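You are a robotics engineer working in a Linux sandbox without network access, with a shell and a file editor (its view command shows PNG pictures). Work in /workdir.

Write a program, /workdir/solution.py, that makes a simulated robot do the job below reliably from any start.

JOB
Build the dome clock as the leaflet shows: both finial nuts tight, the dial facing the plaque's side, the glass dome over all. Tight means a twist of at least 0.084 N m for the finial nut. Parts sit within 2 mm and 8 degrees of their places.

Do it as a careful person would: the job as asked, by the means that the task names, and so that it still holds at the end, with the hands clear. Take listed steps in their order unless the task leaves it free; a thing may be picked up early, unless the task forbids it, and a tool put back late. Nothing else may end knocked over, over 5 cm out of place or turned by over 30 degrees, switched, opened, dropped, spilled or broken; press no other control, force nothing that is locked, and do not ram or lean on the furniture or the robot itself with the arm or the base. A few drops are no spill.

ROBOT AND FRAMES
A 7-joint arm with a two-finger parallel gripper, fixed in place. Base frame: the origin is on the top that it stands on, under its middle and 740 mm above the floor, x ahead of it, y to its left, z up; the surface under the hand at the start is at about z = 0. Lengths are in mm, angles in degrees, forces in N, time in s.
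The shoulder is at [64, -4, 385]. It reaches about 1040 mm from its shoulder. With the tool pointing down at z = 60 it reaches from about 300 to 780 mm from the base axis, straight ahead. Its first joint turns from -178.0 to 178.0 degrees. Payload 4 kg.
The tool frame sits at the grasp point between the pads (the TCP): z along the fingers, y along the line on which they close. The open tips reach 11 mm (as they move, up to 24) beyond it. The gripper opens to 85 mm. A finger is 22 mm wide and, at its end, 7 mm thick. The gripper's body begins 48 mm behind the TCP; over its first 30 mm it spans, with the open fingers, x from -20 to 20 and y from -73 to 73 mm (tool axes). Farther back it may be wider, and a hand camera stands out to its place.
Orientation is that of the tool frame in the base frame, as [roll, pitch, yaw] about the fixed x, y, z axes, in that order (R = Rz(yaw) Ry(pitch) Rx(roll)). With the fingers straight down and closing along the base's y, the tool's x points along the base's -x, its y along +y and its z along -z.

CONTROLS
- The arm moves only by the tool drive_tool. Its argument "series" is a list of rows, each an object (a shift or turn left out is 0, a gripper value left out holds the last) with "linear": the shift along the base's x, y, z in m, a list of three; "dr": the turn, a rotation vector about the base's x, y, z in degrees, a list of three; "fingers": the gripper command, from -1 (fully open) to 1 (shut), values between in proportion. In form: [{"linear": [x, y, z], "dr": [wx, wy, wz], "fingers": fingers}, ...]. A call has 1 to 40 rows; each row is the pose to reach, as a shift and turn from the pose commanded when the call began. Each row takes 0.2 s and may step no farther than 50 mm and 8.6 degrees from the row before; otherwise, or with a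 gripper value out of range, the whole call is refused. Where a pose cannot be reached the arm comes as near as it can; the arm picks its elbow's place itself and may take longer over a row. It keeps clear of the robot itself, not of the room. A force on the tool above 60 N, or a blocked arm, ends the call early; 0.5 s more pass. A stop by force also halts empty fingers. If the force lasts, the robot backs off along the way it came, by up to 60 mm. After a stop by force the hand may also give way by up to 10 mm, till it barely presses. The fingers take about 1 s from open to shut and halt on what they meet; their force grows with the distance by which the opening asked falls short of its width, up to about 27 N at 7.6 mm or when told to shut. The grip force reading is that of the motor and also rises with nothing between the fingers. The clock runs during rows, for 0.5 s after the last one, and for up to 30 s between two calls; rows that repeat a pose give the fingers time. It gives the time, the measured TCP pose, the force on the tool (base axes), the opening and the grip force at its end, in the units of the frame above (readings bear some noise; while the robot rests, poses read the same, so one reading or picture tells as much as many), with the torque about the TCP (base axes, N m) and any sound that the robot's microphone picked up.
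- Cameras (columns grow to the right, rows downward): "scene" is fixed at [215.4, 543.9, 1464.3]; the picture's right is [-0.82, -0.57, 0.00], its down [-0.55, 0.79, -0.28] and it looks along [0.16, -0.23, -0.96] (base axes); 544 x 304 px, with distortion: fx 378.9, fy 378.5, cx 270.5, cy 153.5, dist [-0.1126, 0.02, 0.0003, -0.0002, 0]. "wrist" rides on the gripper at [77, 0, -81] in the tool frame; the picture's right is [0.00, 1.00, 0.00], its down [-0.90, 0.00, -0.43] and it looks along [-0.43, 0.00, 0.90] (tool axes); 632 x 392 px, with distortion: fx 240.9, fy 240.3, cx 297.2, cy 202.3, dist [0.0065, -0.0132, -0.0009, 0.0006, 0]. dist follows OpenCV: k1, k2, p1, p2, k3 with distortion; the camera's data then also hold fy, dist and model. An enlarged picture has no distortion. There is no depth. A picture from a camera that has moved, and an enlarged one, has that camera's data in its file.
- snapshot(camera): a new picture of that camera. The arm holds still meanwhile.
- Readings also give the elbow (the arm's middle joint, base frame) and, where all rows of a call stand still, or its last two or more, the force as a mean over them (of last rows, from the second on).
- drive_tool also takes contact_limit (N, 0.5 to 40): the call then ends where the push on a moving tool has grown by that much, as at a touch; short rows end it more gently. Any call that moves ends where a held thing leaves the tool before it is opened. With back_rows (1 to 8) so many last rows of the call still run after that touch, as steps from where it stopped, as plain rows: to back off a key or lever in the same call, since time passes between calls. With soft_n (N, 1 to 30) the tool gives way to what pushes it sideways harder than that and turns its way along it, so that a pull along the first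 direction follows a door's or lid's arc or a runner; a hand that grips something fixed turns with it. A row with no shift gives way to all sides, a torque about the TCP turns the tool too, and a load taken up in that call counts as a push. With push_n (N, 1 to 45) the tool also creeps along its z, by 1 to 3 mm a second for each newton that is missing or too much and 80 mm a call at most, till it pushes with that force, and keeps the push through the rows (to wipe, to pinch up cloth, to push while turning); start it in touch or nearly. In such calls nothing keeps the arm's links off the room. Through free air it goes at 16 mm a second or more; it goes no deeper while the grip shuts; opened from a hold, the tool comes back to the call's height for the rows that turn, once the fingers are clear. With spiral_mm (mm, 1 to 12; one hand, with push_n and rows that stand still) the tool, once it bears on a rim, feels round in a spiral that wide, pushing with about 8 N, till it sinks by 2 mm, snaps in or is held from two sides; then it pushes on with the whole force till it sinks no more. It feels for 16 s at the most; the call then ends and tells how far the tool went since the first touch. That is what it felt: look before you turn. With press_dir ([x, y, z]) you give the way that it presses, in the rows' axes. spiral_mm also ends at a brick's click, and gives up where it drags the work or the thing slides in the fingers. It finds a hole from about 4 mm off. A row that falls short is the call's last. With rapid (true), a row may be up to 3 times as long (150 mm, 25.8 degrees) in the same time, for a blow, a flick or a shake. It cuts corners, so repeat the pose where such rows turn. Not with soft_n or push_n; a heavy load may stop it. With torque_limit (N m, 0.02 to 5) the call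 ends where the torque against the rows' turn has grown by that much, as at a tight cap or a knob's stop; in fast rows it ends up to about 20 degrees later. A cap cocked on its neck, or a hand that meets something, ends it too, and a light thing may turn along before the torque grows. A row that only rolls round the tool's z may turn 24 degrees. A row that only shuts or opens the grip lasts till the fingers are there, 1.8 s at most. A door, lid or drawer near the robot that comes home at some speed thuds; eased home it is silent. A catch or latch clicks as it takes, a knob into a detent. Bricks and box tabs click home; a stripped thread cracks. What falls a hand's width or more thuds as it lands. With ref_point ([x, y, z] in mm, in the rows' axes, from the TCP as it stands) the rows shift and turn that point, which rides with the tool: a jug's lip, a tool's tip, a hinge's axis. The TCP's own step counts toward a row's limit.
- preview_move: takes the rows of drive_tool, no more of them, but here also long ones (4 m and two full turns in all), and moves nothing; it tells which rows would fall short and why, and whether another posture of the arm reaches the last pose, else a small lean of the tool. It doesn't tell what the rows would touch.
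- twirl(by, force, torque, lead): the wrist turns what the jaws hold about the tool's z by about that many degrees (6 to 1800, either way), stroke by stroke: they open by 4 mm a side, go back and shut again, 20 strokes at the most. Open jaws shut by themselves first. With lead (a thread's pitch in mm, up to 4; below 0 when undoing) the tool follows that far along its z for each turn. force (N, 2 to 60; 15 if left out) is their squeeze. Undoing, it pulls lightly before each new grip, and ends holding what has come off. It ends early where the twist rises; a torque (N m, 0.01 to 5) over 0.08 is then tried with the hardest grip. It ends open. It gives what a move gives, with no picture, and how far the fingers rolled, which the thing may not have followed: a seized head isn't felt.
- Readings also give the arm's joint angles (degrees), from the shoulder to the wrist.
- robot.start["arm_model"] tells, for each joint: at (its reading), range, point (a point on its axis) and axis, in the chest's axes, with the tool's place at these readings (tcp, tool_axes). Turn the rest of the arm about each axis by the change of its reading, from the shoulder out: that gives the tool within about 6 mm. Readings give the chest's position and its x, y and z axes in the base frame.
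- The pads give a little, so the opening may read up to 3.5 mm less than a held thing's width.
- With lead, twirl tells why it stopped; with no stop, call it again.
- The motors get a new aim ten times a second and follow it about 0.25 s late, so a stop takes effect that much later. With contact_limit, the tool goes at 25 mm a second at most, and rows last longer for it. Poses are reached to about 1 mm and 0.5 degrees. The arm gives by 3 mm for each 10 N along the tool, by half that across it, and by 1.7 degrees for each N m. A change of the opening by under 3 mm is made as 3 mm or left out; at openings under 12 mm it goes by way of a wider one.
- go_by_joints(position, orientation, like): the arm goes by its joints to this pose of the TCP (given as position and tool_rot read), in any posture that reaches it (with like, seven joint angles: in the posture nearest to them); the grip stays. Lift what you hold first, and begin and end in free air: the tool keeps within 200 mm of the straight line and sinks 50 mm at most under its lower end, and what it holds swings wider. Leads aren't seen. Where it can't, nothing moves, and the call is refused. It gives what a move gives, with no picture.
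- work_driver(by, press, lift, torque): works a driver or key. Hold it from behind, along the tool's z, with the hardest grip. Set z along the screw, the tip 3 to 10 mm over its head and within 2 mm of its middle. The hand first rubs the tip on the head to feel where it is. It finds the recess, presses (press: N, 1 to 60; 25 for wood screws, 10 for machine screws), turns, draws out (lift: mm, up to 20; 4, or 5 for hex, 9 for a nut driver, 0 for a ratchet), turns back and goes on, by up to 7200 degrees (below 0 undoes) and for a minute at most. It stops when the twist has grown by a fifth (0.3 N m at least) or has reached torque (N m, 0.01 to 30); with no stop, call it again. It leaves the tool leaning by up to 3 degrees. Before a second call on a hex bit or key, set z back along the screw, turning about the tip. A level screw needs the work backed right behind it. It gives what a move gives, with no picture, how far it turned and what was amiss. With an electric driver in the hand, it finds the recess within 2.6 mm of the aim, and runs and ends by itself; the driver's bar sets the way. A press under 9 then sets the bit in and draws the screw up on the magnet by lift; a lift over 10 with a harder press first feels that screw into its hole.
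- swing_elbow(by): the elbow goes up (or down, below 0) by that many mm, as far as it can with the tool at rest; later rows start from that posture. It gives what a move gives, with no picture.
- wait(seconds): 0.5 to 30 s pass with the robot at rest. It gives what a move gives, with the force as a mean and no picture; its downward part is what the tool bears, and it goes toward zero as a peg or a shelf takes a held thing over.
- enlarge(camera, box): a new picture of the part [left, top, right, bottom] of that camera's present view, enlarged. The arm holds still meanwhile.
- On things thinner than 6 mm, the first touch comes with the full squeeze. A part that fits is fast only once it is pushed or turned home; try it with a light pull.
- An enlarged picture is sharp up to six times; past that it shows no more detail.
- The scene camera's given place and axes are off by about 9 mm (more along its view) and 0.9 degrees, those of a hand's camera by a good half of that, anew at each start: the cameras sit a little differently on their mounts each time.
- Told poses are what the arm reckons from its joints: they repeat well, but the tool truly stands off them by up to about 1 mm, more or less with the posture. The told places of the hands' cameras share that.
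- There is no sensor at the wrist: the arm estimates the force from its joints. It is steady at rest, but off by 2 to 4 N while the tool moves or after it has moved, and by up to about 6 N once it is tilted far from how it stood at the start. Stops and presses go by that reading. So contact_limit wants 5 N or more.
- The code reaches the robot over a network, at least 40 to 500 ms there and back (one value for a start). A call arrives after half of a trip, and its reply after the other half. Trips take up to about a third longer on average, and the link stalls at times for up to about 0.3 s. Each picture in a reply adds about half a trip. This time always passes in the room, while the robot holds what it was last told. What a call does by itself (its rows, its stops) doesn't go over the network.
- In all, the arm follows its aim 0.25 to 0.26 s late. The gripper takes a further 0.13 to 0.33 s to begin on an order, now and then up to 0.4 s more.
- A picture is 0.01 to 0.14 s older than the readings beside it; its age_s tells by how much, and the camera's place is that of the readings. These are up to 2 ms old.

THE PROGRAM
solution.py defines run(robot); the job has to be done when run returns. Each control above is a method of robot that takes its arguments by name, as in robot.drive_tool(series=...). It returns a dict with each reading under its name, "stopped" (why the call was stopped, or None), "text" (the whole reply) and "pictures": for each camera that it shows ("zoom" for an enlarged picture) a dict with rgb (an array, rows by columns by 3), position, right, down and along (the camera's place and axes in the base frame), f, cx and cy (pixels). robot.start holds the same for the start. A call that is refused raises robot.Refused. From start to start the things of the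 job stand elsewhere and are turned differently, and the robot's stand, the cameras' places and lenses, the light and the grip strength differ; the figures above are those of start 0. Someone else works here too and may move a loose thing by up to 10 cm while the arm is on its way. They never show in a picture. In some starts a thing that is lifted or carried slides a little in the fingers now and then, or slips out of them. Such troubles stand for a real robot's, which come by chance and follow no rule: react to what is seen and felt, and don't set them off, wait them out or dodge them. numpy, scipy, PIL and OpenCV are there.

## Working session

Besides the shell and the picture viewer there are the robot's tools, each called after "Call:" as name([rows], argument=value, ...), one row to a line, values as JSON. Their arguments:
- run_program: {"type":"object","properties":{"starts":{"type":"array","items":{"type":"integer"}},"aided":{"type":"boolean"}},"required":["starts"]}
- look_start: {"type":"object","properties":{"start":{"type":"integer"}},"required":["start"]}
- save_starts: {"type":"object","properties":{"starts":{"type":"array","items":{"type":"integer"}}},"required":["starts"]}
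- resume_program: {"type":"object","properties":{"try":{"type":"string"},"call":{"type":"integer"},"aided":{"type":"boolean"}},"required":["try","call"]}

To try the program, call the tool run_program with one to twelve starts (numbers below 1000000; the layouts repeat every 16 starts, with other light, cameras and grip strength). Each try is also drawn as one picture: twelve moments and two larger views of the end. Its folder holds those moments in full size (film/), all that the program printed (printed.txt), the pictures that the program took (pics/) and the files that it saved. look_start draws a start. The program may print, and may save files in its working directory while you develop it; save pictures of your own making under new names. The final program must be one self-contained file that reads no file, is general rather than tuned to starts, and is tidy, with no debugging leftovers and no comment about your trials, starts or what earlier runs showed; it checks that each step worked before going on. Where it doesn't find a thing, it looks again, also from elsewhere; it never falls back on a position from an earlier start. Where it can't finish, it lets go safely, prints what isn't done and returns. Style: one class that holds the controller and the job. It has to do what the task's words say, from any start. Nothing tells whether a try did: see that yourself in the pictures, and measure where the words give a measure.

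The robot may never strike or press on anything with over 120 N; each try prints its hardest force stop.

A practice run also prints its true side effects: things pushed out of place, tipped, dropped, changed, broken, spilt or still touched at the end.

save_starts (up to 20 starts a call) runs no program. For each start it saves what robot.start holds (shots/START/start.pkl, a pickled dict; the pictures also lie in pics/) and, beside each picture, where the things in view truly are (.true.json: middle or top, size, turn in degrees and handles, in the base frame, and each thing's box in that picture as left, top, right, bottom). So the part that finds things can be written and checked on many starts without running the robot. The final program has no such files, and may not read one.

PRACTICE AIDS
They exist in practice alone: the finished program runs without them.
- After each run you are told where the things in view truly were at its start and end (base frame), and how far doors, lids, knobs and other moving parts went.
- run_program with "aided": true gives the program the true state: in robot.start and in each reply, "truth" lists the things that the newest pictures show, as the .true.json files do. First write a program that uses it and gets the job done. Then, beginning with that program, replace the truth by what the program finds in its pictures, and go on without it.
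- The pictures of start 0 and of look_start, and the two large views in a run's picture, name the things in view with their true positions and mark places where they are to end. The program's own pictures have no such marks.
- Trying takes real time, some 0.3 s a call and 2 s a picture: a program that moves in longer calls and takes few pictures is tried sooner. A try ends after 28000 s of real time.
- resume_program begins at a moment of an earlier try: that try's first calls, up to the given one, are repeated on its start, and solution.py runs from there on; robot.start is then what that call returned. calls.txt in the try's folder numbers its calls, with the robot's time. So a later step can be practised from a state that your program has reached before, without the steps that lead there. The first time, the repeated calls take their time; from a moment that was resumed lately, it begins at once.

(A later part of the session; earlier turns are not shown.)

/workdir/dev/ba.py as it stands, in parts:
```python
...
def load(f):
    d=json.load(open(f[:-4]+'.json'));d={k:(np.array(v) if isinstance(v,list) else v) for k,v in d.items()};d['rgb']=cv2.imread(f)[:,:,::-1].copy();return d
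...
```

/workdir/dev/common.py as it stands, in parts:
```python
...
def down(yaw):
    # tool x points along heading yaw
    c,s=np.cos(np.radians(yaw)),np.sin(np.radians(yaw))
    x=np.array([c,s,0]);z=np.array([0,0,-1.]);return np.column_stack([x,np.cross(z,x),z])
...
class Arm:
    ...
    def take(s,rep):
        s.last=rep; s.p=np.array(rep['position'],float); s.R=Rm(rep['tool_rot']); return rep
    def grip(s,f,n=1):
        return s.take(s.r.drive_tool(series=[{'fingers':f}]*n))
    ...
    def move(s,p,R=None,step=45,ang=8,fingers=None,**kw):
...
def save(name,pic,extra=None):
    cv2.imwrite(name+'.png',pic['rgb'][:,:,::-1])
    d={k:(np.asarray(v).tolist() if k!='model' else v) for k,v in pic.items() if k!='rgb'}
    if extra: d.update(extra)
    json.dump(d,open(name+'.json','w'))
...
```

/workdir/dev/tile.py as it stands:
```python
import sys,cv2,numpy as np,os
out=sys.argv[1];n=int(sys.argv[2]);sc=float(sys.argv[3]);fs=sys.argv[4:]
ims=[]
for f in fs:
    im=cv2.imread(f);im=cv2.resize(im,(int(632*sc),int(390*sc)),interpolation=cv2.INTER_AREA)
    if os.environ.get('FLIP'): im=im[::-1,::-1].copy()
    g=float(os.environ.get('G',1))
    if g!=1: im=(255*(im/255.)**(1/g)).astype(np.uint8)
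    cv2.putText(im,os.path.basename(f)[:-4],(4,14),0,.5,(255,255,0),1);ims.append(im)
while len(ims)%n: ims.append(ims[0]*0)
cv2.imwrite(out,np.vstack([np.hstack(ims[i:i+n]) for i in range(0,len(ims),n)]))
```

```bash
cd /workdir; cat runs/008*/printed.txt | sed 's/  */ /g'
```

```text
(array([ 60.01892154, 1.5569932 , 1429.41278443]), array([[-1.00000111e+00, -2.52876210e-05, 1.97106508e-04],
 [ 2.50626689e-05, -1.00000042e+00, 7.72621516e-05],
 [ 1.97284648e-04, 7.61871139e-05, 1.00000072e+00]]), array([[ 5.99000000e+01, 2.00000000e-01, 2.56500000e+02],
 [ 5.98474197e+01, -5.17096223e+00, 3.84800000e+02],
 [ 5.99165800e+01, -1.15996799e+01, 5.95234115e+02],
 [ 5.99324363e+01, -5.14509613e+00, 8.05573551e+02],
 [ 5.99309913e+01, 1.26633780e+00, 1.01400182e+03],
 [ 5.99327639e+01, 1.39411301e+00, 1.11991270e+03],
 [ 5.99613076e+01, 1.57439607e+00, 1.28741266e+03]]), array([[ 0.00000000e+00, 0.00000000e+00, 1.00000000e+00],
 [-5.67496275e-06, 1.00000000e+00, 0.00000000e+00],
 [-1.30843175e-04, -4.96697850e-05, -9.99999990e-01],
 [-8.70715374e-07, 9.99999999e-01, -3.17406313e-05],
 [-1.00938810e-04, -1.08199200e-04, -9.99999989e-01],
 [-3.09039612e-05, 9.99999996e-01, -8.27560188e-05],
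 [-1.97106362e-04, -7.72620944e-05, -9.99999978e-01]]))
[ 40.1 44.2 0. 92. 0. 43.8 139.9]
j [-0.5 -0.1 0.2] [-0.1 0.1 0. ] [39.2, 44.3, -1.6, 91.8, 1.7, 44.0, 138.5] [-0.7, 0.4, 1.2] 2.1 [0.3 0.9 0. ]
[ 58.2 46.8 30. 92.9 -29.2 48.4 163.8]
j [0. 0.2 0.2] [-0.2 0.2 0. ] [55.6, 46.1, 25.5, 92.3, -24.7, 47.6, 160.1] [-0.4, -0.2, 0.1] 4.5 [-0.1 0.4 -0.2]
[ 40.1 44.2 0. 92. 0. 43.8 139.9]
j [ 0.4 -0.2 0. ] [-0.2 -0.2 -0. ] [39.1, 44.3, -1.8, 91.9, 2.2, 43.8, 138.0] [0.6, 1.5, 2.3] 6.8 [ 0.1 0.4 -0.1]
step [30. 0. 0.] 1 0 [-0.1 -0.1 0.1] [-0.2 -0.1 -0. ] [36.8, 46.5, -2.2, 86.7, 2.6, 46.9, 139.8] [0.7, 1.1, 2.1] 8.6 [ 0.2 -0.6 0.1]
 cam [-0.38 0.01 0.22] [-0.2 -0.16 -0.01]
 cam [-0.28 0.01 0.22] [-0.2 -0.16 -0.01]
 w [-0.1 -0.1 0.1] [-0.2 -0.1 -0. ] [36.8, 46.5, -2.2, 86.7, 2.6, 46.9, 139.8] [0.7, 1.1, 2.1] 10.9 [ 0.2 -0.6 0.1]
 w [-0.1 -0.1 0.1] [-0.2 -0.1 -0. ] [36.8, 46.5, -2.2, 86.7, 2.6, 46.9, 139.8] [0.7, 1.0, 2.0] 12.2 [ 0.2 -0.6 0.1]
step [ 0. 30. 0.] 1 0 [ 0.2 -0.5 -0.2] [-0.1 -0.1 0.1] [39.7, 48.4, -1.4, 82.3, 1.5, 49.3, 138.4] [0.5, -1.1, 0.9] 14.0 [-0.4 0.3 0.1]
 cam [-0.27 -0.45 0.03] [-0.08 -0.09 0.05]
 cam [-0.15 -0.44 0.05] [-0.07 -0.11 0.05]
 w [ 0.3 -0.4 0. ] [-0.1 -0.1 0.1] [39.7, 48.4, -1.4, 82.3, 1.5, 49.3, 138.4] [0.5, -1.0, 1.0] 16.3 [-0.5 0.2 -0.1]
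 w [ 0.3 -0.4 0. ] [-0.1 -0.1 0.1] [39.7, 48.4, -1.4, 82.3, 1.5, 49.3, 138.4] [0.5, -1.0, 1.0] 17.6 [-0.5 0.2 -0.1]
step [-30. 0. 0.] 1 0 [ 0. 0.2 -0.2] [-0.1 -0.1 0.1] [41.6, 46.2, -1.7, 87.5, 1.9, 46.4, 136.0] [2.8, 1.2, 0.1] 19.4 [-0.2 -0.6 -0.1]
 cam [-0.44 0.18 0.06] [-0.07 -0.12 0.05]
 cam [-0.44 0.17 0.05] [-0.07 -0.11 0.05]
 w [ 0. 0.2 -0.3] [-0.1 -0.1 0.1] [41.6, 46.2, -1.7, 87.5, 1.9, 46.3, 136.0] [2.8, 1.3, 0.2] 21.7 [ 0.2 -0.2 -0. ]
 w [ 0. 0.2 -0.3] [-0.1 -0.1 0.1] [41.6, 46.2, -1.7, 87.5, 1.9, 46.3, 136.0] [2.7, 1.2, 0.1] 23.1 [ 0.2 -0.2 -0. ]
step [ 0. 0. -30.] 1 0 [ 0.2 0.1 -0.4] [-0.1 -0.1 0.1] [41.5, 49.1, -1.9, 88.2, 2.4, 42.7, 135.6] [0.9, 1.9, 1.0] 24.1 [0.3 0. 0.6]
 cam [-0.47 -0.16 -0.19] [-0.08 -0.09 0.04]
 cam [-0.46 -0.14 0.03] [-0.07 -0.1 0.04]
 w [-0.2 -0.2 -0.5] [-0.1 -0.1 0.1] [41.5, 49.1, -1.9, 88.3, 2.3, 42.6, 135.6] [0.5, 2.2, 1.2] 26.4 [0.1 0.3 0.3]
 w [-0.2 -0.2 -0.5] [-0.1 -0.1 0.1] [41.5, 49.1, -1.9, 88.3, 2.3, 42.6, 135.6] [0.5, 2.3, 1.1] 27.7 [0.1 0.3 0.3]
step [0. 1. 0.] 1 0 [ 0. 0. -0.2] [-0.1 -0.1 0.1] [41.6, 49.2, -1.9, 88.1, 2.3, 42.7, 135.5] [0.1, 1.6, 0.9] 28.8 [-0. 0.4 -0.2]
 cam [-0.18 -0.02 -0.27] [-0.07 -0.09 0.06]
 cam [-0.17 -0.02 -0.27] [-0.06 -0.09 0.05]
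 w [ 0.1 -0.1 -0.2] [-0.1 -0.1 0.1] [41.5, 49.2, -1.9, 88.1, 2.3, 42.7, 135.5] [-0.1, 1.7, 0.8] 31.1 [ 0.5 -0.2 -0.2]
 w [ 0. -0.1 -0.2] [-0.1 -0.1 0.1] [41.5, 49.2, -1.9, 88.1, 2.3, 42.7, 135.5] [0.1, 1.7, 0.9] 32.4 [ 0.6 -0.2 -0.2]
step [1. 0. 0.] 1 0 [ 0.5 0.4 -0.2] [-0.1 -0.1 0.1] [41.5, 49.3, -2.0, 87.8, 2.4, 42.9, 135.6] [0.9, 2.7, 1.5] 33.4 [-0.3 0.6 0. ]
 cam [ 0.13 0.25 -0.29] [-0.07 -0.08 0.04]
 cam [ 0.13 0.26 -0.29] [-0.07 -0.09 0.04]
 w [ 0.4 0.4 -0.2] [-0.1 -0.1 0.1] [41.5, 49.3, -2.0, 87.8, 2.4, 42.9, 135.6] [0.9, 2.7, 1.4] 35.8 [-0.2 0.6 0. ]
 w [ 0.5 0.5 -0.2] [-0.1 -0.1 0.1] [41.5, 49.3, -2.0, 87.8, 2.4, 42.9, 135.6] [0.9, 2.7, 1.4] 37.1 [-0.3 0.5 0. ]
step [ 0. -2. 0.] 1 0 [-0.1 0.6 -0.3] [-0.1 -0.1 0.1] [41.3, 49.1, -2.0, 88.2, 2.4, 42.7, 135.6] [1.7, 3.0, 1.2] 38.1 [ 0.2 -0.1 0.5]
 cam [-0.44 0.58 -0.05] [-0.06 -0.11 0.05]
 cam [-0.55 0.57 -0.16] [-0.07 -0.11 0.05]
 w [-0.2 0.7 -0.3] [-0.1 -0.1 0.1] [41.4, 49.2, -2.0, 88.2, 2.4, 42.7, 135.6] [1.7, 3.0, 1.3] 40.4 [-0.7 0.1 -0.4]
 w [-0.3 0.7 -0.4] [-0.1 -0.1 0.1] [41.4, 49.2, -2.0, 88.2, 2.4, 42.7, 135.6] [1.6, 3.0, 1.3] 41.8 [-0.6 0.1 -0.3]
step [ 0. 0. -3.] 1 2 [-0.2 0.4 -0.5] [-0.1 -0.1 0.1] [41.3, 49.5, -2.0, 88.3, 2.5, 42.3, 135.6] [0.6, 2.4, 1.7] 43.2 [ 0. -0.6 -0.4]
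step [ 0. 0. -3.] 1 2 [-0.6 -0.4 -0.7] [-0.1 -0.1 0.1] [41.3, 49.7, -2.0, 88.5, 2.5, 41.8, 135.6] [-0.3, 1.9, 2.7] 44.6 [0.2 0.2 0.2]
step [ 0. 0. -3.] 1 2 [-0.1 0.1 -0.4] [-0.1 -0.1 0.1] [41.3, 50.1, -2.1, 88.4, 2.6, 41.6, 135.5] [0.1, 1.0, 1.1] 46.0 [-0.6 0.3 -0.4]
step [ 0. 0. -3.] 1 2 [-0.1 0. -0.2] [-0.1 -0.1 0.1] [41.3, 50.4, -2.1, 88.4, 2.6, 41.2, 135.5] [0.2, 2.0, 2.0] 47.5 [-0.2 1. -0.3]
step [ 0. 0. -3.] 1 2 [ 0. -0.1 -0.3] [-0.1 -0.1 0.1] [41.2, 50.7, -2.1, 88.5, 2.7, 40.9, 135.5] [-1.0, 2.0, 1.0] 48.9 [-0.1 -0.3 -0.4]
step [ 0. 0. -3.] 1 2 [ 0. 0. -0.5] [-0.1 -0.1 0.1] [41.2, 51.0, -2.1, 88.5, 2.7, 40.5, 135.4] [-0.9, 1.2, 2.7] 50.3 [0.4 0.1 0. ]
step [ 0. 0. -3.] 1 2 [ 0.2 -0.1 -0.4] [-0.1 -0.1 0.1] [41.2, 51.3, -2.2, 88.5, 2.8, 40.2, 135.4] [0.8, 0.9, 1.7] 51.7 [-0.2 0.9 0.2]
step [ 0. 0. -3.] 1 2 [ 0. 0. -0.4] [-0.1 -0.1 0.1] [41.8, 51.6, -1.1, 88.6, 1.5, 39.8, 136.4] [0.9, 0.4, 1.0] 53.1 [ 0.1 0.1 -0.3]
step [ 0.2 0. -3. ] 1 2 [-0.2 0.1 -0.1] [-0.1 -0.1 0.1] [41.8, 51.9, -1.1, 88.6, 1.6, 39.5, 136.3] [0.1, 0.4, 0.2] 54.6 [ 0.3 -0.1 -0.3]
step [ 0.2 0. -3. ] 1 2 [-0.2 0.3 -0.5] [-0.1 -0.1 0.1] [41.8, 52.3, -1.2, 88.6, 1.6, 39.2, 136.3] [0.5, 0.1, 1.5] 56.0 [-0.9 0.2 -0.6]
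step [ 0.2 0. -3. ] 1 2 [-0.4 0.4 -0.4] [-0.1 -0.1 0.1] [41.8, 52.6, -1.2, 88.6, 1.7, 38.9, 136.3] [0.2, 0.4, 1.4] 57.4 [-0.7 -0.1 -0.5]
step [ 0.2 0. -3. ] 1 2 [ 0.4 0.1 -0.4] [-0.1 -0.1 0.1] [41.7, 52.9, -1.2, 88.5, 1.7, 38.6, 136.3] [0.6, 0.2, 1.8] 58.9 [-0.3 0.2 0.1]
step [ 0.2 0. -3. ] 1 2 [ 0. 0.1 -0.3] [-0.1 -0.1 0.1] [41.7, 53.2, -1.2, 88.5, 1.8, 38.3, 136.3] [-0.2, -0.2, 1.0] 60.3 [0.1 0.1 0.2]
step [ 0.2 0. -3. ] 1 2 [-0.1 0.3 -0.7] [-0.1 -0.1 0.1] [41.7, 53.6, -1.3, 88.4, 1.8, 38.0, 136.2] [0.7, -0.1, 0.1] 61.7 [-0.4 0.9 0.2]
step [ 0.2 0. -3. ] 1 2 [ 0. 0. -0.5] [-0.1 -0.1 0.1] [41.6, 53.9, -1.3, 88.4, 1.9, 37.7, 136.2] [1.1, 0.3, 0.6] 63.1 [0.2 0.4 0.2]
step [ 0.2 0. -3. ] 1 2 [-0.3 0.2 -0.6] [-0.1 -0.1 0.1] [41.6, 54.3, -1.3, 88.4, 1.9, 37.4, 136.1] [-0.6, 0.3, 0.7] 64.5 [-0.2 -0.2 -0.4]
step [ 0. 0.2 -3. ] 1 2 [-0.2 0.3 -0.3] [-0.1 -0.1 0.1] [41.6, 54.6, -1.3, 88.4, 2.0, 37.1, 136.1] [0.1, -0.1, 0.4] 66.0 [-0.1 -0.7 -0.5]
step [ 0. 0.2 -3. ] 1 2 [ 0. 0.1 -0.6] [-0.1 -0.1 0.1] [41.6, 55.0, -1.3, 88.3, 2.0, 36.8, 136.0] [1.1, 0.5, -0.3] 67.4 [-0.1 -0.4 -0.5]
step [ 0. 0.2 -3. ] 1 2 [ 0.2 0.2 -0.5] [-0.1 -0.1 0.1] [41.6, 55.3, -1.4, 88.2, 2.1, 36.5, 136.0] [-0.3, -0.3, 1.4] 68.8 [-0.1 0.5 -0.1]
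step [ 0. 0.2 -3. ] 1 2 [ 0.2 -0.1 -0.4] [-0.1 -0.1 0.1] [41.6, 55.6, -1.4, 88.2, 2.1, 36.2, 136.0] [-0.2, 0.4, 1.9] 70.2 [-0.2 0.6 0. ]
step [ 0. 0.2 -3. ] 1 2 [ 0.4 -0.1 -0.2] [-0.1 -0.1 0.1] [41.6, 55.9, -1.4, 88.2, 2.2, 35.9, 135.9] [-0.1, 1.5, 2.2] 71.7 [-0.3 0.2 0. ]
step [ 0. 0.2 -3. ] 1 2 [ 0.4 -0.1 -0.7] [-0.1 -0.1 0.1] [41.6, 56.3, -1.4, 88.1, 2.2, 35.6, 135.9] [-0.2, 1.2, 0.8] 73.1 [-0.1 0.2 0.1]
step [ 0. 0.2 -3. ] 1 2 [-0.4 0.1 -0.6] [-0.1 -0.1 0.1] [41.7, 56.6, -1.4, 88.1, 2.3, 35.3, 135.7] [1.4, 1.7, 0.6] 74.5 [0.1 0.3 0.3]
step [ 0. 0.2 -3. ] 1 2 [-0.2 0. -0.5] [-0.1 -0.1 0.1] [41.7, 57.0, -1.5, 88.1, 2.3, 35.0, 135.7] [1.3, 2.9, 1.8] 76.0 [-1.4 0.5 -0.5]
step [ 0. 0. 20.] 1 2 [-0.2 0. -0.3] [-0.1 -0.1 0.1] [41.4, 54.8, -1.8, 88.2, 2.6, 37.1, 135.5] [0.9, 2.9, 0.3] 77.4 [-0.3 -0.3 -0.5]
step [ 0. 0. -20.] 1 2 [-0.1 0.1 -0.2] [-0.1 -0.1 0.1] [41.4, 57.0, -1.9, 88.0, 3.0, 35.1, 135.2] [1.2, 1.5, 1.5] 78.8 [-0.4 -0. -0.4]
step [ 0. 0. 20.] 1 2 [-0.1 0. -0.5] [-0.1 -0.1 0.1] [41.8, 54.7, -1.2, 88.2, 1.7, 37.0, 136.2] [0.4, 1.2, -0.4] 80.2 [-0.1 0.9 0.4]
step [ 0. 0. -20.] 1 2 [-0.3 0. -0.1] [-0.1 -0.1 0.1] [41.7, 56.9, -1.3, 88.0, 2.1, 35.1, 135.9] [0.9, -0.1, 2.8] 81.6 [0.4 0.1 0.2]
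step [ 0. 0. 20.] 1 2 [ 0.1 -0.2 -0.3] [-0.1 -0.1 0.1] [41.5, 54.7, -1.6, 88.2, 2.4, 37.1, 135.7] [1.1, 0.0, 0.5] 83.1 [ 0.1 -0.1 0.4]
step [ 0. 0. -20.] 1 2 [ 0. 0.3 -0.7] [-0.1 -0.1 0.1] [41.5, 57.1, -1.7, 87.9, 2.7, 35.1, 135.4] [2.1, 1.8, 2.6] 84.5 [-0.2 -0.1 -0.6]
step [ 0. 0. 20.] 1 2 [ 0. -0.1 -0.2] [-0.1 -0.1 0.1] [41.9, 54.7, -1.1, 88.2, 1.6, 37.1, 136.3] [1.4, 1.5, 0.1] 85.9 [-0.7 0.8 0.1]
step [ 0. 0. -20.] 10 2 [-0.1 0.2 -0.7] [-0.1 -0.1 0.1] [41.8, 57.0, -1.2, 88.0, 2.0, 35.1, 136.0] [-0.3, 1.8, -0.2] 89.1 [-0.4 -0.3 -0.1]
step [ 0. 0. 20.] 1 2 [ 0.4 0.4 -0.3] [-0.1 -0.1 0.1] [41.6, 54.8, -1.5, 88.1, 2.3, 37.1, 135.8] [0.4, 0.1, 0.6] 90.6 [-0.1 -0.2 -0.3]
step [ 0. 0. -20.] 10 2 [ 0.3 0.1 -0.5] [-0.1 -0.1 0.1] [41.5, 57.0, -1.7, 87.9, 2.6, 35.1, 135.5] [0.3, 1.0, 2.9] 93.8 [-0.2 0.8 0.2]
step [ 0. 0. 20.] 1 2 [ 0. -0.1 -0.7] [-0.1 -0.1 0.1] [41.3, 54.8, -2.0, 88.2, 2.9, 37.1, 135.3] [-1.0, 3.1, -0.4] 95.2 [-0.5 -0.2 -0. ]
step [ 0. 0. -20.] 10 2 [-0.2 0.2 -0.5] [-0.1 -0.1 0.1] [41.9, 57.0, -1.1, 88.0, 1.8, 35.1, 136.1] [0.5, 1.7, 1.7] 98.4 [-0.6 0.1 -0.3]
step [ 0. 0. 20.] 1 2 [ 0.2 0.2 -0.3] [-0.1 -0.1 0.1] [41.7, 54.8, -1.4, 88.1, 2.1, 37.1, 135.9] [-0.4, 0.4, 1.8] 99.9 [-0.3 0.4 -0.3]
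step [ 0. 0. -20.] 10 2 [ 0. 0.1 -0.4] [-0.1 -0.1 0.1] [41.6, 57.0, -1.5, 88.0, 2.5, 35.1, 135.6] [-0.1, 0.9, 0.7] 103.1 [-0.2 -0.5 -0.3]
step [ 0. 0. 20.] 1 2 [0.2 0.1 0. ] [-0.1 -0.1 0.1] [41.4, 54.8, -1.9, 88.1, 2.7, 37.2, 135.4] [0.3, 0.9, 1.7] 104.5 [-0.8 0.3 -0.4]
step [ 0. 0. -20.] 10 2 [ 0.3 -0.1 -0.5] [-0.1 -0.1 0.1] [41.9, 57.0, -0.9, 87.9, 1.6, 35.1, 136.3] [0.4, 0.7, -0.1] 107.7 [ 0.5 0. -0.1]
step [ 0. 0. 20.] 1 2 [ 0. -0.1 -0.4] [-0.1 -0.1 0.1] [41.8, 54.7, -1.2, 88.2, 1.9, 37.1, 136.1] [2.2, 1.6, 0.3] 109.2 [-0.1 0.2 0.3]
step [ 0. 0. -20.] 10 2 [-0.1 0.1 -0.7] [-0.1 -0.1 0.1] [41.7, 57.0, -1.4, 88.0, 2.2, 35.1, 135.8] [0.8, 0.1, 1.9] 112.4 [-0.7 0.1 -0.1]
```

```bash
cd /workdir
cat > dev/col1.py <<'E'
def rot(axis, deg): return Rot.from_rotvec(np.asarray(axis,float)*deg,degrees=True).as_matrix()
X,Y,Z=np.eye(3)
def posture(p,R,now):
    S=np.array([59.9,0,384.8]);L1,L2,L3=420.8,314.3,309.5
    w=p-R[:,2]*L3-S;d=np.linalg.norm(w)
    if not 255<d<728: return None
    q4=180-np.degrees(np.arccos((L1**2+L2**2-d*d)/(2*L1*L2)));best=None
    for q3 in (0,15,-15,30,-30,45,-45):
        v=Z*L1+rot(Z,-q3)@rot(Y,q4)@Z*L2;u2=w[0]**2+w[1]**2-v[1]**2
        if u2<=0: continue
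        u=u2**.5;q1=np.degrees(np.arctan2(w[1],w[0])-np.arctan2(v[1],u));q2=np.degrees(np.arctan2(u,w[2])-np.arctan2(v[0],v[2]))
        M=(rot(Z,q1)@rot(Y,q2)@rot(Z,-q3)@rot(Y,q4)).T@R@np.diag([-1,-1,1.])
        a,b,c=Rot.from_matrix(M).as_euler('ZYZ',degrees=True)
        for e in ((a,b,c),(a+180,-b,c+180)):
            q=(np.array([q1,q2,q3,q4,-e[0],e[1],-e[2]])+180)%360-180
            if abs(q[4])>160 or abs(q[5])>112 or abs(q[6])>165: continue
            cost=abs(q3)+.3*abs(q[4])+3*max(0,12-abs(q[5]))+.05*abs(q-now).sum()
            if best is None or cost<best[0]: best=(cost,q)
    return None if best is None else best[1]
def jump(a,p,R):
    q=posture(np.array(p,float),R,np.array(a.last['joint angles']))
    if q is None: print('unreach',p);return False
    try: a.take(a.r.go_by_joints(position=list(map(float,p)),orientation=list(Rot.from_matrix(R).as_euler('xyz',degrees=True)),like=list(q)))
    except a.r.Refused as e: print('refused',e,p,q);return False
    a.take(a.r.wait(seconds=.5))
    print('jump',q.round(),a.last['joint angles'],a.last['stopped'],a.last['clock'])
    return True
TR={}
def shot(a,name,box=None,cam='wrist'):
    rep=a.r.enlarge(camera=cam,box=box) if box else a.r.snapshot(camera=cam)
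    for t in rep.get('truth',[]): TR[(t['name'],tuple(t['centre']))]=t
    pic=rep['pictures']['zoom' if box else cam]
    save(name,pic,dict(tp=a.last['position'],tr=a.last['tool_rot'],gap=a.last['finger_gap'],q=a.last['joint angles']))
    return pic
def mat(pics):
    gx,gy=np.meshgrid(np.arange(-300,1100,5.),np.arange(-700,1000,5.));P=np.stack([gx,gy,0*gx],-1);g=[]
    for v in pics:
        d=P-v['position'];z=d@v['along'];u=(v['cx']+v['f']*(d@v['right'])/z).astype('f4');w=(v['cy']+v['f']*(d@v['down'])/z).astype('f4')
        im=np.log(cv2.GaussianBlur(v['rgb'].astype('f4'),(0,0),1.5)+10)
        m=cv2.remap(np.minimum(im[...,1]-im[...,0],2*(im[...,1]-im[...,2])+.25),u,w,1,borderValue=-1);m[z<50]=-1;g.append(m)
    g=np.max(g,0);top=np.sort(g.ravel())[-1000]
    m=cv2.morphologyEx((g>top-.12).astype('u1'),cv2.MORPH_OPEN,np.ones((4,4),'u1'))
    pts=P[m>0][:,:2].astype('f4');(c,sz,ang)=cv2.minAreaRect(pts)
    if sz[0]<sz[1]: ang+=90
    print('mat',top,np.round(c),np.round(sz),round(ang))
    return np.array([*c,0]),ang
def run(robot):
    a=Arm(robot)
    for t in robot.start.get('truth',[]): TR[(t['name'],tuple(t['centre']))]=t
    pics=[shot(a,'scene',[0,0,544,304],'scene'),shot(a,'w0',[0,0,632,392])]
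    c,ang=mat(pics)
    a.move([a.p[0],a.p[1],370])
    def at(p,yaw):
        p=np.array(p,float);d=p[:2]-[60,0];r=np.linalg.norm(d);p[:2]=[60,0]+d*np.clip(r,300,640)/r
        return jump(a,p,down(yaw))
    az=np.degrees(np.arctan2(c[1],c[0]-60))
    for i,y in enumerate((az+120,az,az-120)):
        at(c+[0,0,370],y);pics.append(shot(a,f'w{i+1}',[0,0,632,392]))
    c,ang=mat(pics)
    e=rot(Z,ang)@X
    if e[:2]@(c[:2]-[60,0])<0: e=-e
    n=np.cross(Z,e)
    if n[:2]@(c[:2]-[60,0])>0: n=-n
    hd=np.degrees(np.arctan2(n[1],n[0]));k=0
    for s,dy,off in ((-230,0,0),(0,0,0),(250,0,0),(250,180,100),(0,180,100),(-200,180,100)):
        if at(c+e*s+n*off+[0,0,320],hd+dy):
            shot(a,f's{k}a',[0,20,340,231]);shot(a,f's{k}b',[255,20,595,231]);shot(a,f's{k}w',[0,0,632,392])
        k+=1
    P=c+n*60+[0,0,310];k=0
    az=np.degrees(np.arctan2(P[1],P[0]-60))
    for d,y in (((0,0,0),-100),((0,0,0),-50),((0,0,0),0),((50,0,0),0),((0,50,0),0),((-50,0,0),0),((0,-50,0),0),((0,0,60),0),((0,0,0),50),((0,0,0),100)):
        at(P+d,az+y);shot(a,f'c{k}',[140,40,456,236]);k+=1
    for f in (-1,0,.8):
        a.grip(f);a.take(robot.wait(seconds=.5));shot(a,f'f{f}',[110,160,484,392])
        if f>0: shot(a,f'fz',[220,190,380,290])
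    json.dump(list(TR.values()),open('truth.json','w'))
E
cat dev/common.py dev/col1.py > solution.py
```

```text
(no output)
```

Call:
run_program(starts=[0,2,10], aided=true)

```text
start 0: the program ran to its end; ended at 112 s after 82 calls; force stops 0; side effects: none; picture: runs/009_start0/film.png
truly, at the start (base frame, mm): dome clock base middle [486.0, 109.0, 50.0], turned -45.0 degrees; guard cup middle [626.0, 142.0, 7.0], turned 10.0 degrees; pendulum carrier middle [629.0, 357.0, 38.0], turned 113.0 degrees; pendulum ball middle [706.0, 404.0, 8.0], turned -39.0 degrees; pendulum ball middle [370.0, 238.0, 8.0], turned 60.0 degrees; pendulum ball middle [523.0, 470.0, 8.0], turned 22.0 degrees; pendulum ball middle [471.0, 386.0, 8.0], turned 162.0 degrees; column plinth middle [440.0, 239.0, 5.0], turned 80.0 degrees; fluted column middle [668.0, 272.0, 37.0], turned -135.0 degrees; column plinth middle [407.0, 194.0, 5.0], turned 137.0 degrees; fluted column middle [615.0, 219.0, 37.0], turned -135.0 degrees; clock platform middle [295.0, 51.0, 25.0], turned -135.0 degrees; dome clock movement middle [300.0, 298.0, 27.0], turned -152.0 degrees; dial crest middle [307.0, -22.0, 27.0], turned -135.0 degrees; glass dome middle [304.0, -209.0, 89.0], turned -170.0 degrees; finial nut middle [453.0, -45.0, 7.0], turned -30.0 degrees
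truly, at the end (base frame, mm): dome clock base middle [486.0, 109.0, 50.0], turned -45.0 degrees; guard cup middle [626.0, 142.0, 7.0], turned 10.0 degrees; pendulum carrier middle [629.0, 357.0, 38.0], turned 113.0 degrees; pendulum ball middle [706.0, 404.0, 8.0], turned -39.0 degrees; pendulum ball middle [370.0, 238.0, 8.0], turned 60.0 degrees; pendulum ball middle [523.0, 470.0, 8.0], turned 22.0 degrees; pendulum ball middle [471.0, 386.0, 8.0], turned 162.0 degrees; column plinth middle [440.0, 239.0, 5.0], turned 80.0 degrees; fluted column middle [668.0, 272.0, 37.0], turned -135.0 degrees; column plinth middle [407.0, 194.0, 5.0], turned 137.0 degrees; fluted column middle [615.0, 219.0, 37.0], turned -135.0 degrees; clock platform middle [295.0, 51.0, 25.0], turned -135.0 degrees; dome clock movement middle [300.0, 298.0, 27.0], turned -152.0 degrees; dial crest middle [307.0, -22.0, 27.0], turned -135.0 degrees; glass dome middle [304.0, -209.0, 89.0], turned -170.0 degrees; finial nut middle [453.0, -45.0, 7.0], turned -30.0 degrees
mat 0.2003358 [460. 164.] [811. 304.] 46
jump [ 22.  19.   0.  91.   0.  71. 120.] [21.0, 18.7, -1.3, 90.6, 0.2, 70.6, 119.9] None 4.5
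jump [22. 19.  0. 91.  0. 71.  0.] [22.5, 18.7, 0.8, 90.6, -0.5, 70.6, 0.7] None 12.7
jump [  22.   19.    0.   91.    0.   71. -120.] [23.0, 18.6, 1.2, 90.8, -0.3, 70.4, -119.5] None 20.9
mat 0.2003358 [446. 149.] [849. 308.] 45
jump [ -4.   5.   0. 118.   0.  56. 139.] [-7.8, 5.4, -4.3, 118.2, 0.5, 56.5, 138.1] None 36.2
jump [ 21.  19.   0. 100.   0.  61. 114.] [19.0, 19.4, -2.5, 99.6, 0.9, 61.0, 113.1] None 40.3
jump [ 30.  51.   0.  43.   0.  86. 105.] [29.4, 50.9, -1.3, 42.9, 0.9, 86.2, 104.6] None 45.5
jump [ 39.  49.   0.  46.   0.  85. -84.] [39.3, 49.2, 1.6, 46.3, -1.3, 84.3, -82.8] None 57.6
jump [ 35.  16.   0. 105.   0.  59. -80.] [35.5, 15.6, 1.1, 105.1, -0.4, 59.1, -79.4] None 62.9
jump [ 24.   5.   0. 118.   0.  56. -69.] [27.6, 5.1, 4.1, 118.7, -0.5, 56.1, -68.4] None 66.2
jump [  29.   18.    0.  104.    0.   58. -100.] [30.5, 17.4, 2.1, 104.6, -0.7, 57.8, -99.1] None 70.4
jump [ 29.  18.   0. 104.   0.  58. -50.] [27.7, 17.6, -1.5, 104.4, 0.5, 58.1, -50.2] None 75.1
jump [ 29.  18.   0. 104.   0.  58.   0.] [27.8, 17.6, -1.6, 104.4, 0.8, 58.0, -0.9] None 79.8
jump [26. 23.  0. 96.  0. 61.  3.] [25.2, 22.9, -0.9, 96.2, 0.6, 60.9, 2.5] None 82.4
jump [ 35.  21.   0. 100.   0.  60.  -6.] [33.0, 20.8, -2.7, 99.5, 1.3, 59.8, -7.3] None 85.1
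jump [ 33.  12.   0. 112.   0.  56.  -4.] [30.7, 12.5, -2.8, 111.6, 0.9, 56.0, -5.1] None 87.9
jump [ 22.  15.   0. 108.   0.  57.   7.] [22.3, 14.9, 0.1, 108.2, 0.2, 56.9, 6.5] None 90.6
jump [29. 14.  0. 97.  0. 69.  0.] [27.5, 13.9, -1.8, 97.3, 0.6, 68.8, -0.7] None 93.5
jump [ 29.  18.   0. 104.   0.  58.  50.] [27.0, 17.5, -2.5, 104.6, 1.0, 57.7, 49.0] None 98.2
jump [ 29.  18.   0. 104.   0.  58. 100.] [27.8, 17.5, -1.4, 104.6, 0.6, 57.8, 99.6] None 102.9

start 2: the program ran to its end; ended at 114 s after 82 calls; force stops 0; side effects: none; picture: runs/009_start2/film.png
truly, at the start (base frame, mm): dome clock base middle [306.0, 370.0, 50.0], turned -166.0 degrees; guard cup middle [163.0, 508.0, 7.0], turned 140.0 degrees; pendulum carrier middle [122.0, 569.0, 29.0], turned -112.0 degrees; pendulum ball middle [126.0, 321.0, 8.0], turned -37.0 degrees; pendulum ball middle [398.0, 508.0, 17.0], turned 57.0 degrees; pendulum ball middle [161.0, 709.0, 8.0], turned -39.0 degrees; column plinth middle [195.0, 421.0, 5.0], turned 115.0 degrees; fluted column middle [424.0, 644.0, 37.0], turned -98.0 degrees; column plinth middle [443.0, 409.0, 5.0], turned 11.0 degrees; fluted column middle [413.0, 570.0, 37.0], turned -98.0 degrees; clock platform middle [284.0, 186.0, 25.0], turned -89.0 degrees; dome clock movement middle [427.0, 318.0, 27.0], turned 98.0 degrees; dial crest middle [344.0, 143.0, 27.0], turned -89.0 degrees; glass dome middle [327.0, -8.0, 89.0], turned 160.0 degrees; finial nut middle [152.0, 219.0, 7.0], turned -165.0 degrees; finial nut middle [167.0, 45.0, 7.0], turned 114.0 degrees
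truly, at the end (base frame, mm): dome clock base middle [306.0, 370.0, 50.0], turned -166.0 degrees; guard cup middle [163.0, 508.0, 7.0], turned 140.0 degrees; pendulum carrier middle [122.0, 569.0, 29.0], turned -112.0 degrees; pendulum ball middle [447.0, 681.0, 17.0], turned -103.0 degrees; pendulum ball middle [126.0, 321.0, 8.0], turned -37.0 degrees; pendulum ball middle [398.0, 508.0, 17.0], turned 57.0 degrees; pendulum ball middle [161.0, 709.0, 8.0], turned -39.0 degrees; column plinth middle [195.0, 421.0, 5.0], turned 115.0 degrees; fluted column middle [424.0, 644.0, 37.0], turned -98.0 degrees; column plinth middle [443.0, 409.0, 5.0], turned 11.0 degrees; fluted column middle [413.0, 570.0, 37.0], turned -98.0 degrees; clock platform middle [284.0, 186.0, 25.0], turned -89.0 degrees; dome clock movement middle [427.0, 318.0, 27.0], turned 98.0 degrees; dial crest middle [344.0, 143.0, 27.0], turned -89.0 degrees; glass dome middle [327.0, -8.0, 89.0], turned 160.0 degrees; finial nut middle [152.0, 219.0, 7.0], turned -165.0 degrees
mat 0.16983253 [310. 275.] [305. 978.] 92
jump [ 48.  11.   0. 101.   0.  68. 120.] [48.5, 11.0, 1.4, 101.1, -0.5, 68.0, 120.9] None 4.4
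jump [ 48.  11.   0. 101.   0.  68.   0.] [46.6, 11.1, -1.1, 101.1, 0.3, 67.9, -0.1] None 12.5
jump [  48.   11.    0.  101.    0.   68. -120.] [48.8, 10.8, 1.6, 101.5, -0.4, 67.6, -119.3] None 20.6
mat 0.17141578 [310. 275.] [305. 978.] 92
jump [-31.   7. -45. 118.   6.  57. 164.] [-28.4, 8.4, -42.5, 117.3, 6.9, 56.7, 164.0] None 36.9
jump [ 48.  14.   0. 107.   0.  59. 134.] [47.0, 14.3, -0.6, 106.9, 0.1, 59.0, 133.7] None 42.8
jump [ 65.  40.   0.  63.   0.  76. 116.] [63.8, 40.5, -2.6, 63.5, 1.9, 76.0, 115.4] None 47.1
jump [ 75.  35.   0.  73.   0.  72. -73.] [74.9, 35.1, 0.8, 73.3, -0.6, 71.4, -72.7] None 59.0
jump [ 61.   7.   0. 117.   0.  57. -60.] [62.2, 6.5, 1.3, 117.0, 0.0, 56.4, -59.5] None 63.3
jump [ 25.   5.   0. 118.   0.  56. -23.] [25.6, 5.1, 0.9, 118.6, 0.0, 56.1, -23.2] None 67.5
jump [  55.   10.    0.  115.    0.   55. -100.] [53.0, 10.2, -2.1, 114.7, 0.2, 55.0, -100.0] None 73.8
jump [ 55.  10.   0. 115.   0.  55. -50.] [53.3, 10.3, -1.7, 114.5, 0.1, 55.3, -50.1] None 78.4
jump [ 55.  10.   0. 115.   0.  55.   0.] [53.5, 10.3, -1.8, 114.5, 0.4, 55.3, -0.2] None 83.0
jump [ 49.  14.   0. 110.   0.  56.   7.] [48.6, 14.0, 0.0, 109.5, 0.1, 56.6, 6.7] None 85.4
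jump [ 60.  15.   0. 108.   0.  57.  -4.] [56.9, 15.5, -3.1, 107.5, 1.0, 57.2, -5.1] None 88.0
jump [ 63.   7.   0. 119.   0.  54.  -8.] [58.3, 7.1, -4.8, 118.4, 0.8, 54.6, -8.2] None 90.6
jump [ 50.   6.   0. 120.   0.  54.   6.] [49.3, 6.1, -0.1, 119.6, 0.1, 54.4, 5.9] None 93.3
jump [ 55.   6.   0. 107.   0.  67.   0.] [52.6, 6.1, -2.6, 107.1, 0.3, 66.9, 0.0] None 96.0
jump [ 55.  10.   0. 115.   0.  55.  50.] [51.0, 10.2, -4.7, 114.7, 1.1, 55.0, 48.7] None 100.6
jump [ 55.  10.   0. 115.   0.  55. 100.] [53.9, 10.1, -1.3, 114.7, 0.3, 55.0, 99.7] None 105.2

start 10: the program ran to its end; ended at 102 s after 82 calls; force stops 0; side effects: none; picture: runs/009_start10/film.png
truly, at the start (base frame, mm): dome clock base middle [486.0, 269.0, 50.0], turned 0.0 degrees; guard cup middle [89.0, 344.0, 7.0], turned -58.0 degrees; pendulum carrier middle [534.0, 160.0, 29.0], turned -151.0 degrees; pendulum ball middle [318.0, 283.0, 17.0], turned 62.0 degrees; pendulum ball middle [220.0, 169.0, 8.0], turned 26.0 degrees; pendulum ball middle [478.0, 357.0, 8.0], turned 73.0 degrees; pendulum ball middle [376.0, 412.0, 17.0], turned 16.0 degrees; column plinth middle [368.0, 73.0, 5.0], turned 117.0 degrees; fluted column middle [246.0, 417.0, 37.0], turned -8.0 degrees; column plinth middle [278.0, 140.0, 5.0], turned 21.0 degrees; fluted column middle [320.0, 407.0, 37.0], turned -8.0 degrees; clock platform middle [663.0, 232.0, 25.0], turned 0.0 degrees; dome clock movement middle [736.0, 168.0, 36.0], turned -4.0 degrees; dial crest middle [707.0, 292.0, 27.0], turned 0.0 degrees; glass dome middle [855.0, 197.0, 89.0], turned 31.0 degrees; finial nut middle [685.0, 420.0, 7.0], turned -150.0 degrees
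truly, at the end (base frame, mm): dome clock base middle [486.0, 269.0, 50.0], turned 0.0 degrees; pendulum carrier middle [534.0, 160.0, 29.0], turned -151.0 degrees; pendulum ball middle [318.0, 283.0, 17.0], turned 62.0 degrees; pendulum ball middle [220.0, 169.0, 8.0], turned 26.0 degrees; pendulum ball middle [478.0, 357.0, 8.0], turned 73.0 degrees; pendulum ball middle [376.0, 412.0, 17.0], turned 16.0 degrees; column plinth middle [368.0, 73.0, 5.0], turned 117.0 degrees; fluted column middle [246.0, 417.0, 37.0], turned -8.0 degrees; column plinth middle [278.0, 140.0, 5.0], turned 21.0 degrees; fluted column middle [320.0, 407.0, 37.0], turned -8.0 degrees; clock platform middle [663.0, 232.0, 25.0], turned 0.0 degrees; dome clock movement middle [736.0, 168.0, 36.0], turned -4.0 degrees; dial crest middle [707.0, 292.0, 27.0], turned 0.0 degrees; glass dome middle [855.0, 197.0, 89.0], turned 31.0 degrees; finial nut middle [685.0, 420.0, 7.0], turned -150.0 degrees; finial nut middle [575.0, 386.0, 7.0], turned 16.0 degrees
mat 0.2550647 [502. 302.] [285. 865.] 180
jump [ 34.  33.   0.  68.   0.  79. 120.] [34.4, 32.5, 0.5, 68.5, -0.3, 78.8, 120.4] None 4.7
jump [34. 33.  0. 68.  0. 79.  0.] [34.2, 32.7, 0.3, 68.2, -0.4, 79.1, 0.6] None 12.8
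jump [  34.   33.    0.   68.    0.   79. -120.] [35.6, 32.5, 2.4, 68.5, -1.2, 78.8, -118.9] None 20.8
mat 0.26747555 [499. 305.] [861. 289.] 1
jump [  55.   14.    0.  108.    0.   59. -145.] [54.7, 13.9, -0.5, 107.6, 0.1, 58.8, -144.5] None 24.7
jump [  35.   34.    0.   75.    0.   71. -124.] [35.8, 34.3, 1.9, 74.7, -1.1, 71.1, -123.5] None 28.6
jump [  24.   51.    0.   43.    0.   86. -113.] [24.5, 51.0, 1.8, 42.6, -1.2, 86.5, -113.0] None 32.4
jump [17. 51.  0. 43.  0. 86. 74.] [16.3, 50.9, -0.8, 42.9, 0.7, 86.2, 73.6] None 44.2
jump [25. 28.  0. 86.  0. 66. 66.] [23.8, 28.0, -1.6, 85.8, 0.9, 66.2, 64.9] None 48.5
jump [ 40.   7.   0. 116.   0.  57.  50.] [36.9, 7.2, -3.5, 116.3, 0.7, 56.6, 49.7] None 52.2
jump [  29.   31.    0.   83.    0.   66. -100.] [29.6, 30.8, 1.2, 83.0, -0.7, 66.2, -99.3] None 62.1
jump [ 29.  31.   0.  83.   0.  66. -50.] [29.0, 30.9, 0.1, 82.9, 0.0, 66.3, -49.9] None 66.8
jump [29. 31.  0. 83.  0. 66.  0.] [28.7, 30.8, -0.4, 83.1, 0.3, 66.1, 0.0] None 71.4
jump [27. 37.  0. 73.  0. 71.  3.] [26.3, 36.5, -0.1, 72.7, 0.1, 70.8, 2.7] None 74.1
jump [34. 34.  0. 77.  0. 69. -5.] [33.2, 34.2, -0.7, 77.1, 0.5, 68.7, -4.8] None 76.5
jump [32. 26.  0. 92.  0. 63. -3.] [31.3, 25.6, -1.1, 91.9, 0.6, 62.5, -3.4] None 79.3
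jump [24. 28.  0. 88.  0. 64.  5.] [23.6, 28.0, -0.2, 87.7, 0.2, 64.2, 5.3] None 81.8
jump [29. 28.  0. 76.  0. 76.  0.] [28.5, 28.1, -0.8, 76.0, 0.4, 75.9, 0.0] None 84.4
jump [29. 31.  0. 83.  0. 66. 50.] [27.6, 30.9, -2.5, 82.8, 1.7, 66.4, 48.5] None 89.1
jump [ 29.  31.   0.  83.   0.  66. 100.] [26.8, 30.9, -3.5, 82.9, 1.9, 66.2, 98.6] None 93.6
```

```bash
cd /workdir; ls runs; python3 -c "
import json,glob
for f in sorted(glob.glob('runs/*/truth.json')):
    for t in json.load(open(f)):
        if not any(k in t['name'] for k in ('ball','column','nut','cup','carrier','crest','dome','platform')): print(f[5:16],{k:v for k,v in t.items() if k!='box'})
"
```

```text
002_start0
003_start0
004_start0
005_start0
006_start0
007_start8
008_start8
009_start0
009_start10
009_start2
```

```bash
cd /workdir; ls runs/009_start0 | head -80 | tr '\n' ' '; python3 -c "
import json
print(len(json.load(open('runs/009_start0/truth.json'))))"; R=runs/009_start0; G=1.2 python3 dev/tile.py pics/t.png 3 1 $R/w[123].png $R/s[0-5]w.png
```

```text
c0.json c0.png c1.json c1.png c2.json c2.png c3.json c3.png c4.json c4.png c5.json c5.png c6.json c6.png c7.json c7.png c8.json c8.png c9.json c9.png calls.txt f-1.json f-1.png f0.8.json f0.8.png f0.json f0.png film film.png fz.json fz.png pics printed.txt s0a.json s0a.png s0b.json s0b.png s0w.json s0w.png s1a.json s1a.png s1b.json s1b.png s1w.json s1w.png s2a.json s2a.png s2b.json s2b.png s2w.json s2w.png s3a.json s3a.png s3b.json s3b.png s3w.json s3w.png s4a.json s4a.png s4b.json s4b.png s4w.json s4w.png s5a.json s5a.png s5b.json s5b.png s5w.json s5w.png scene.json scene.png solution.py truth.json w0.json w0.png w1.json w1.png w2.json w2.png w3.json 16
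```

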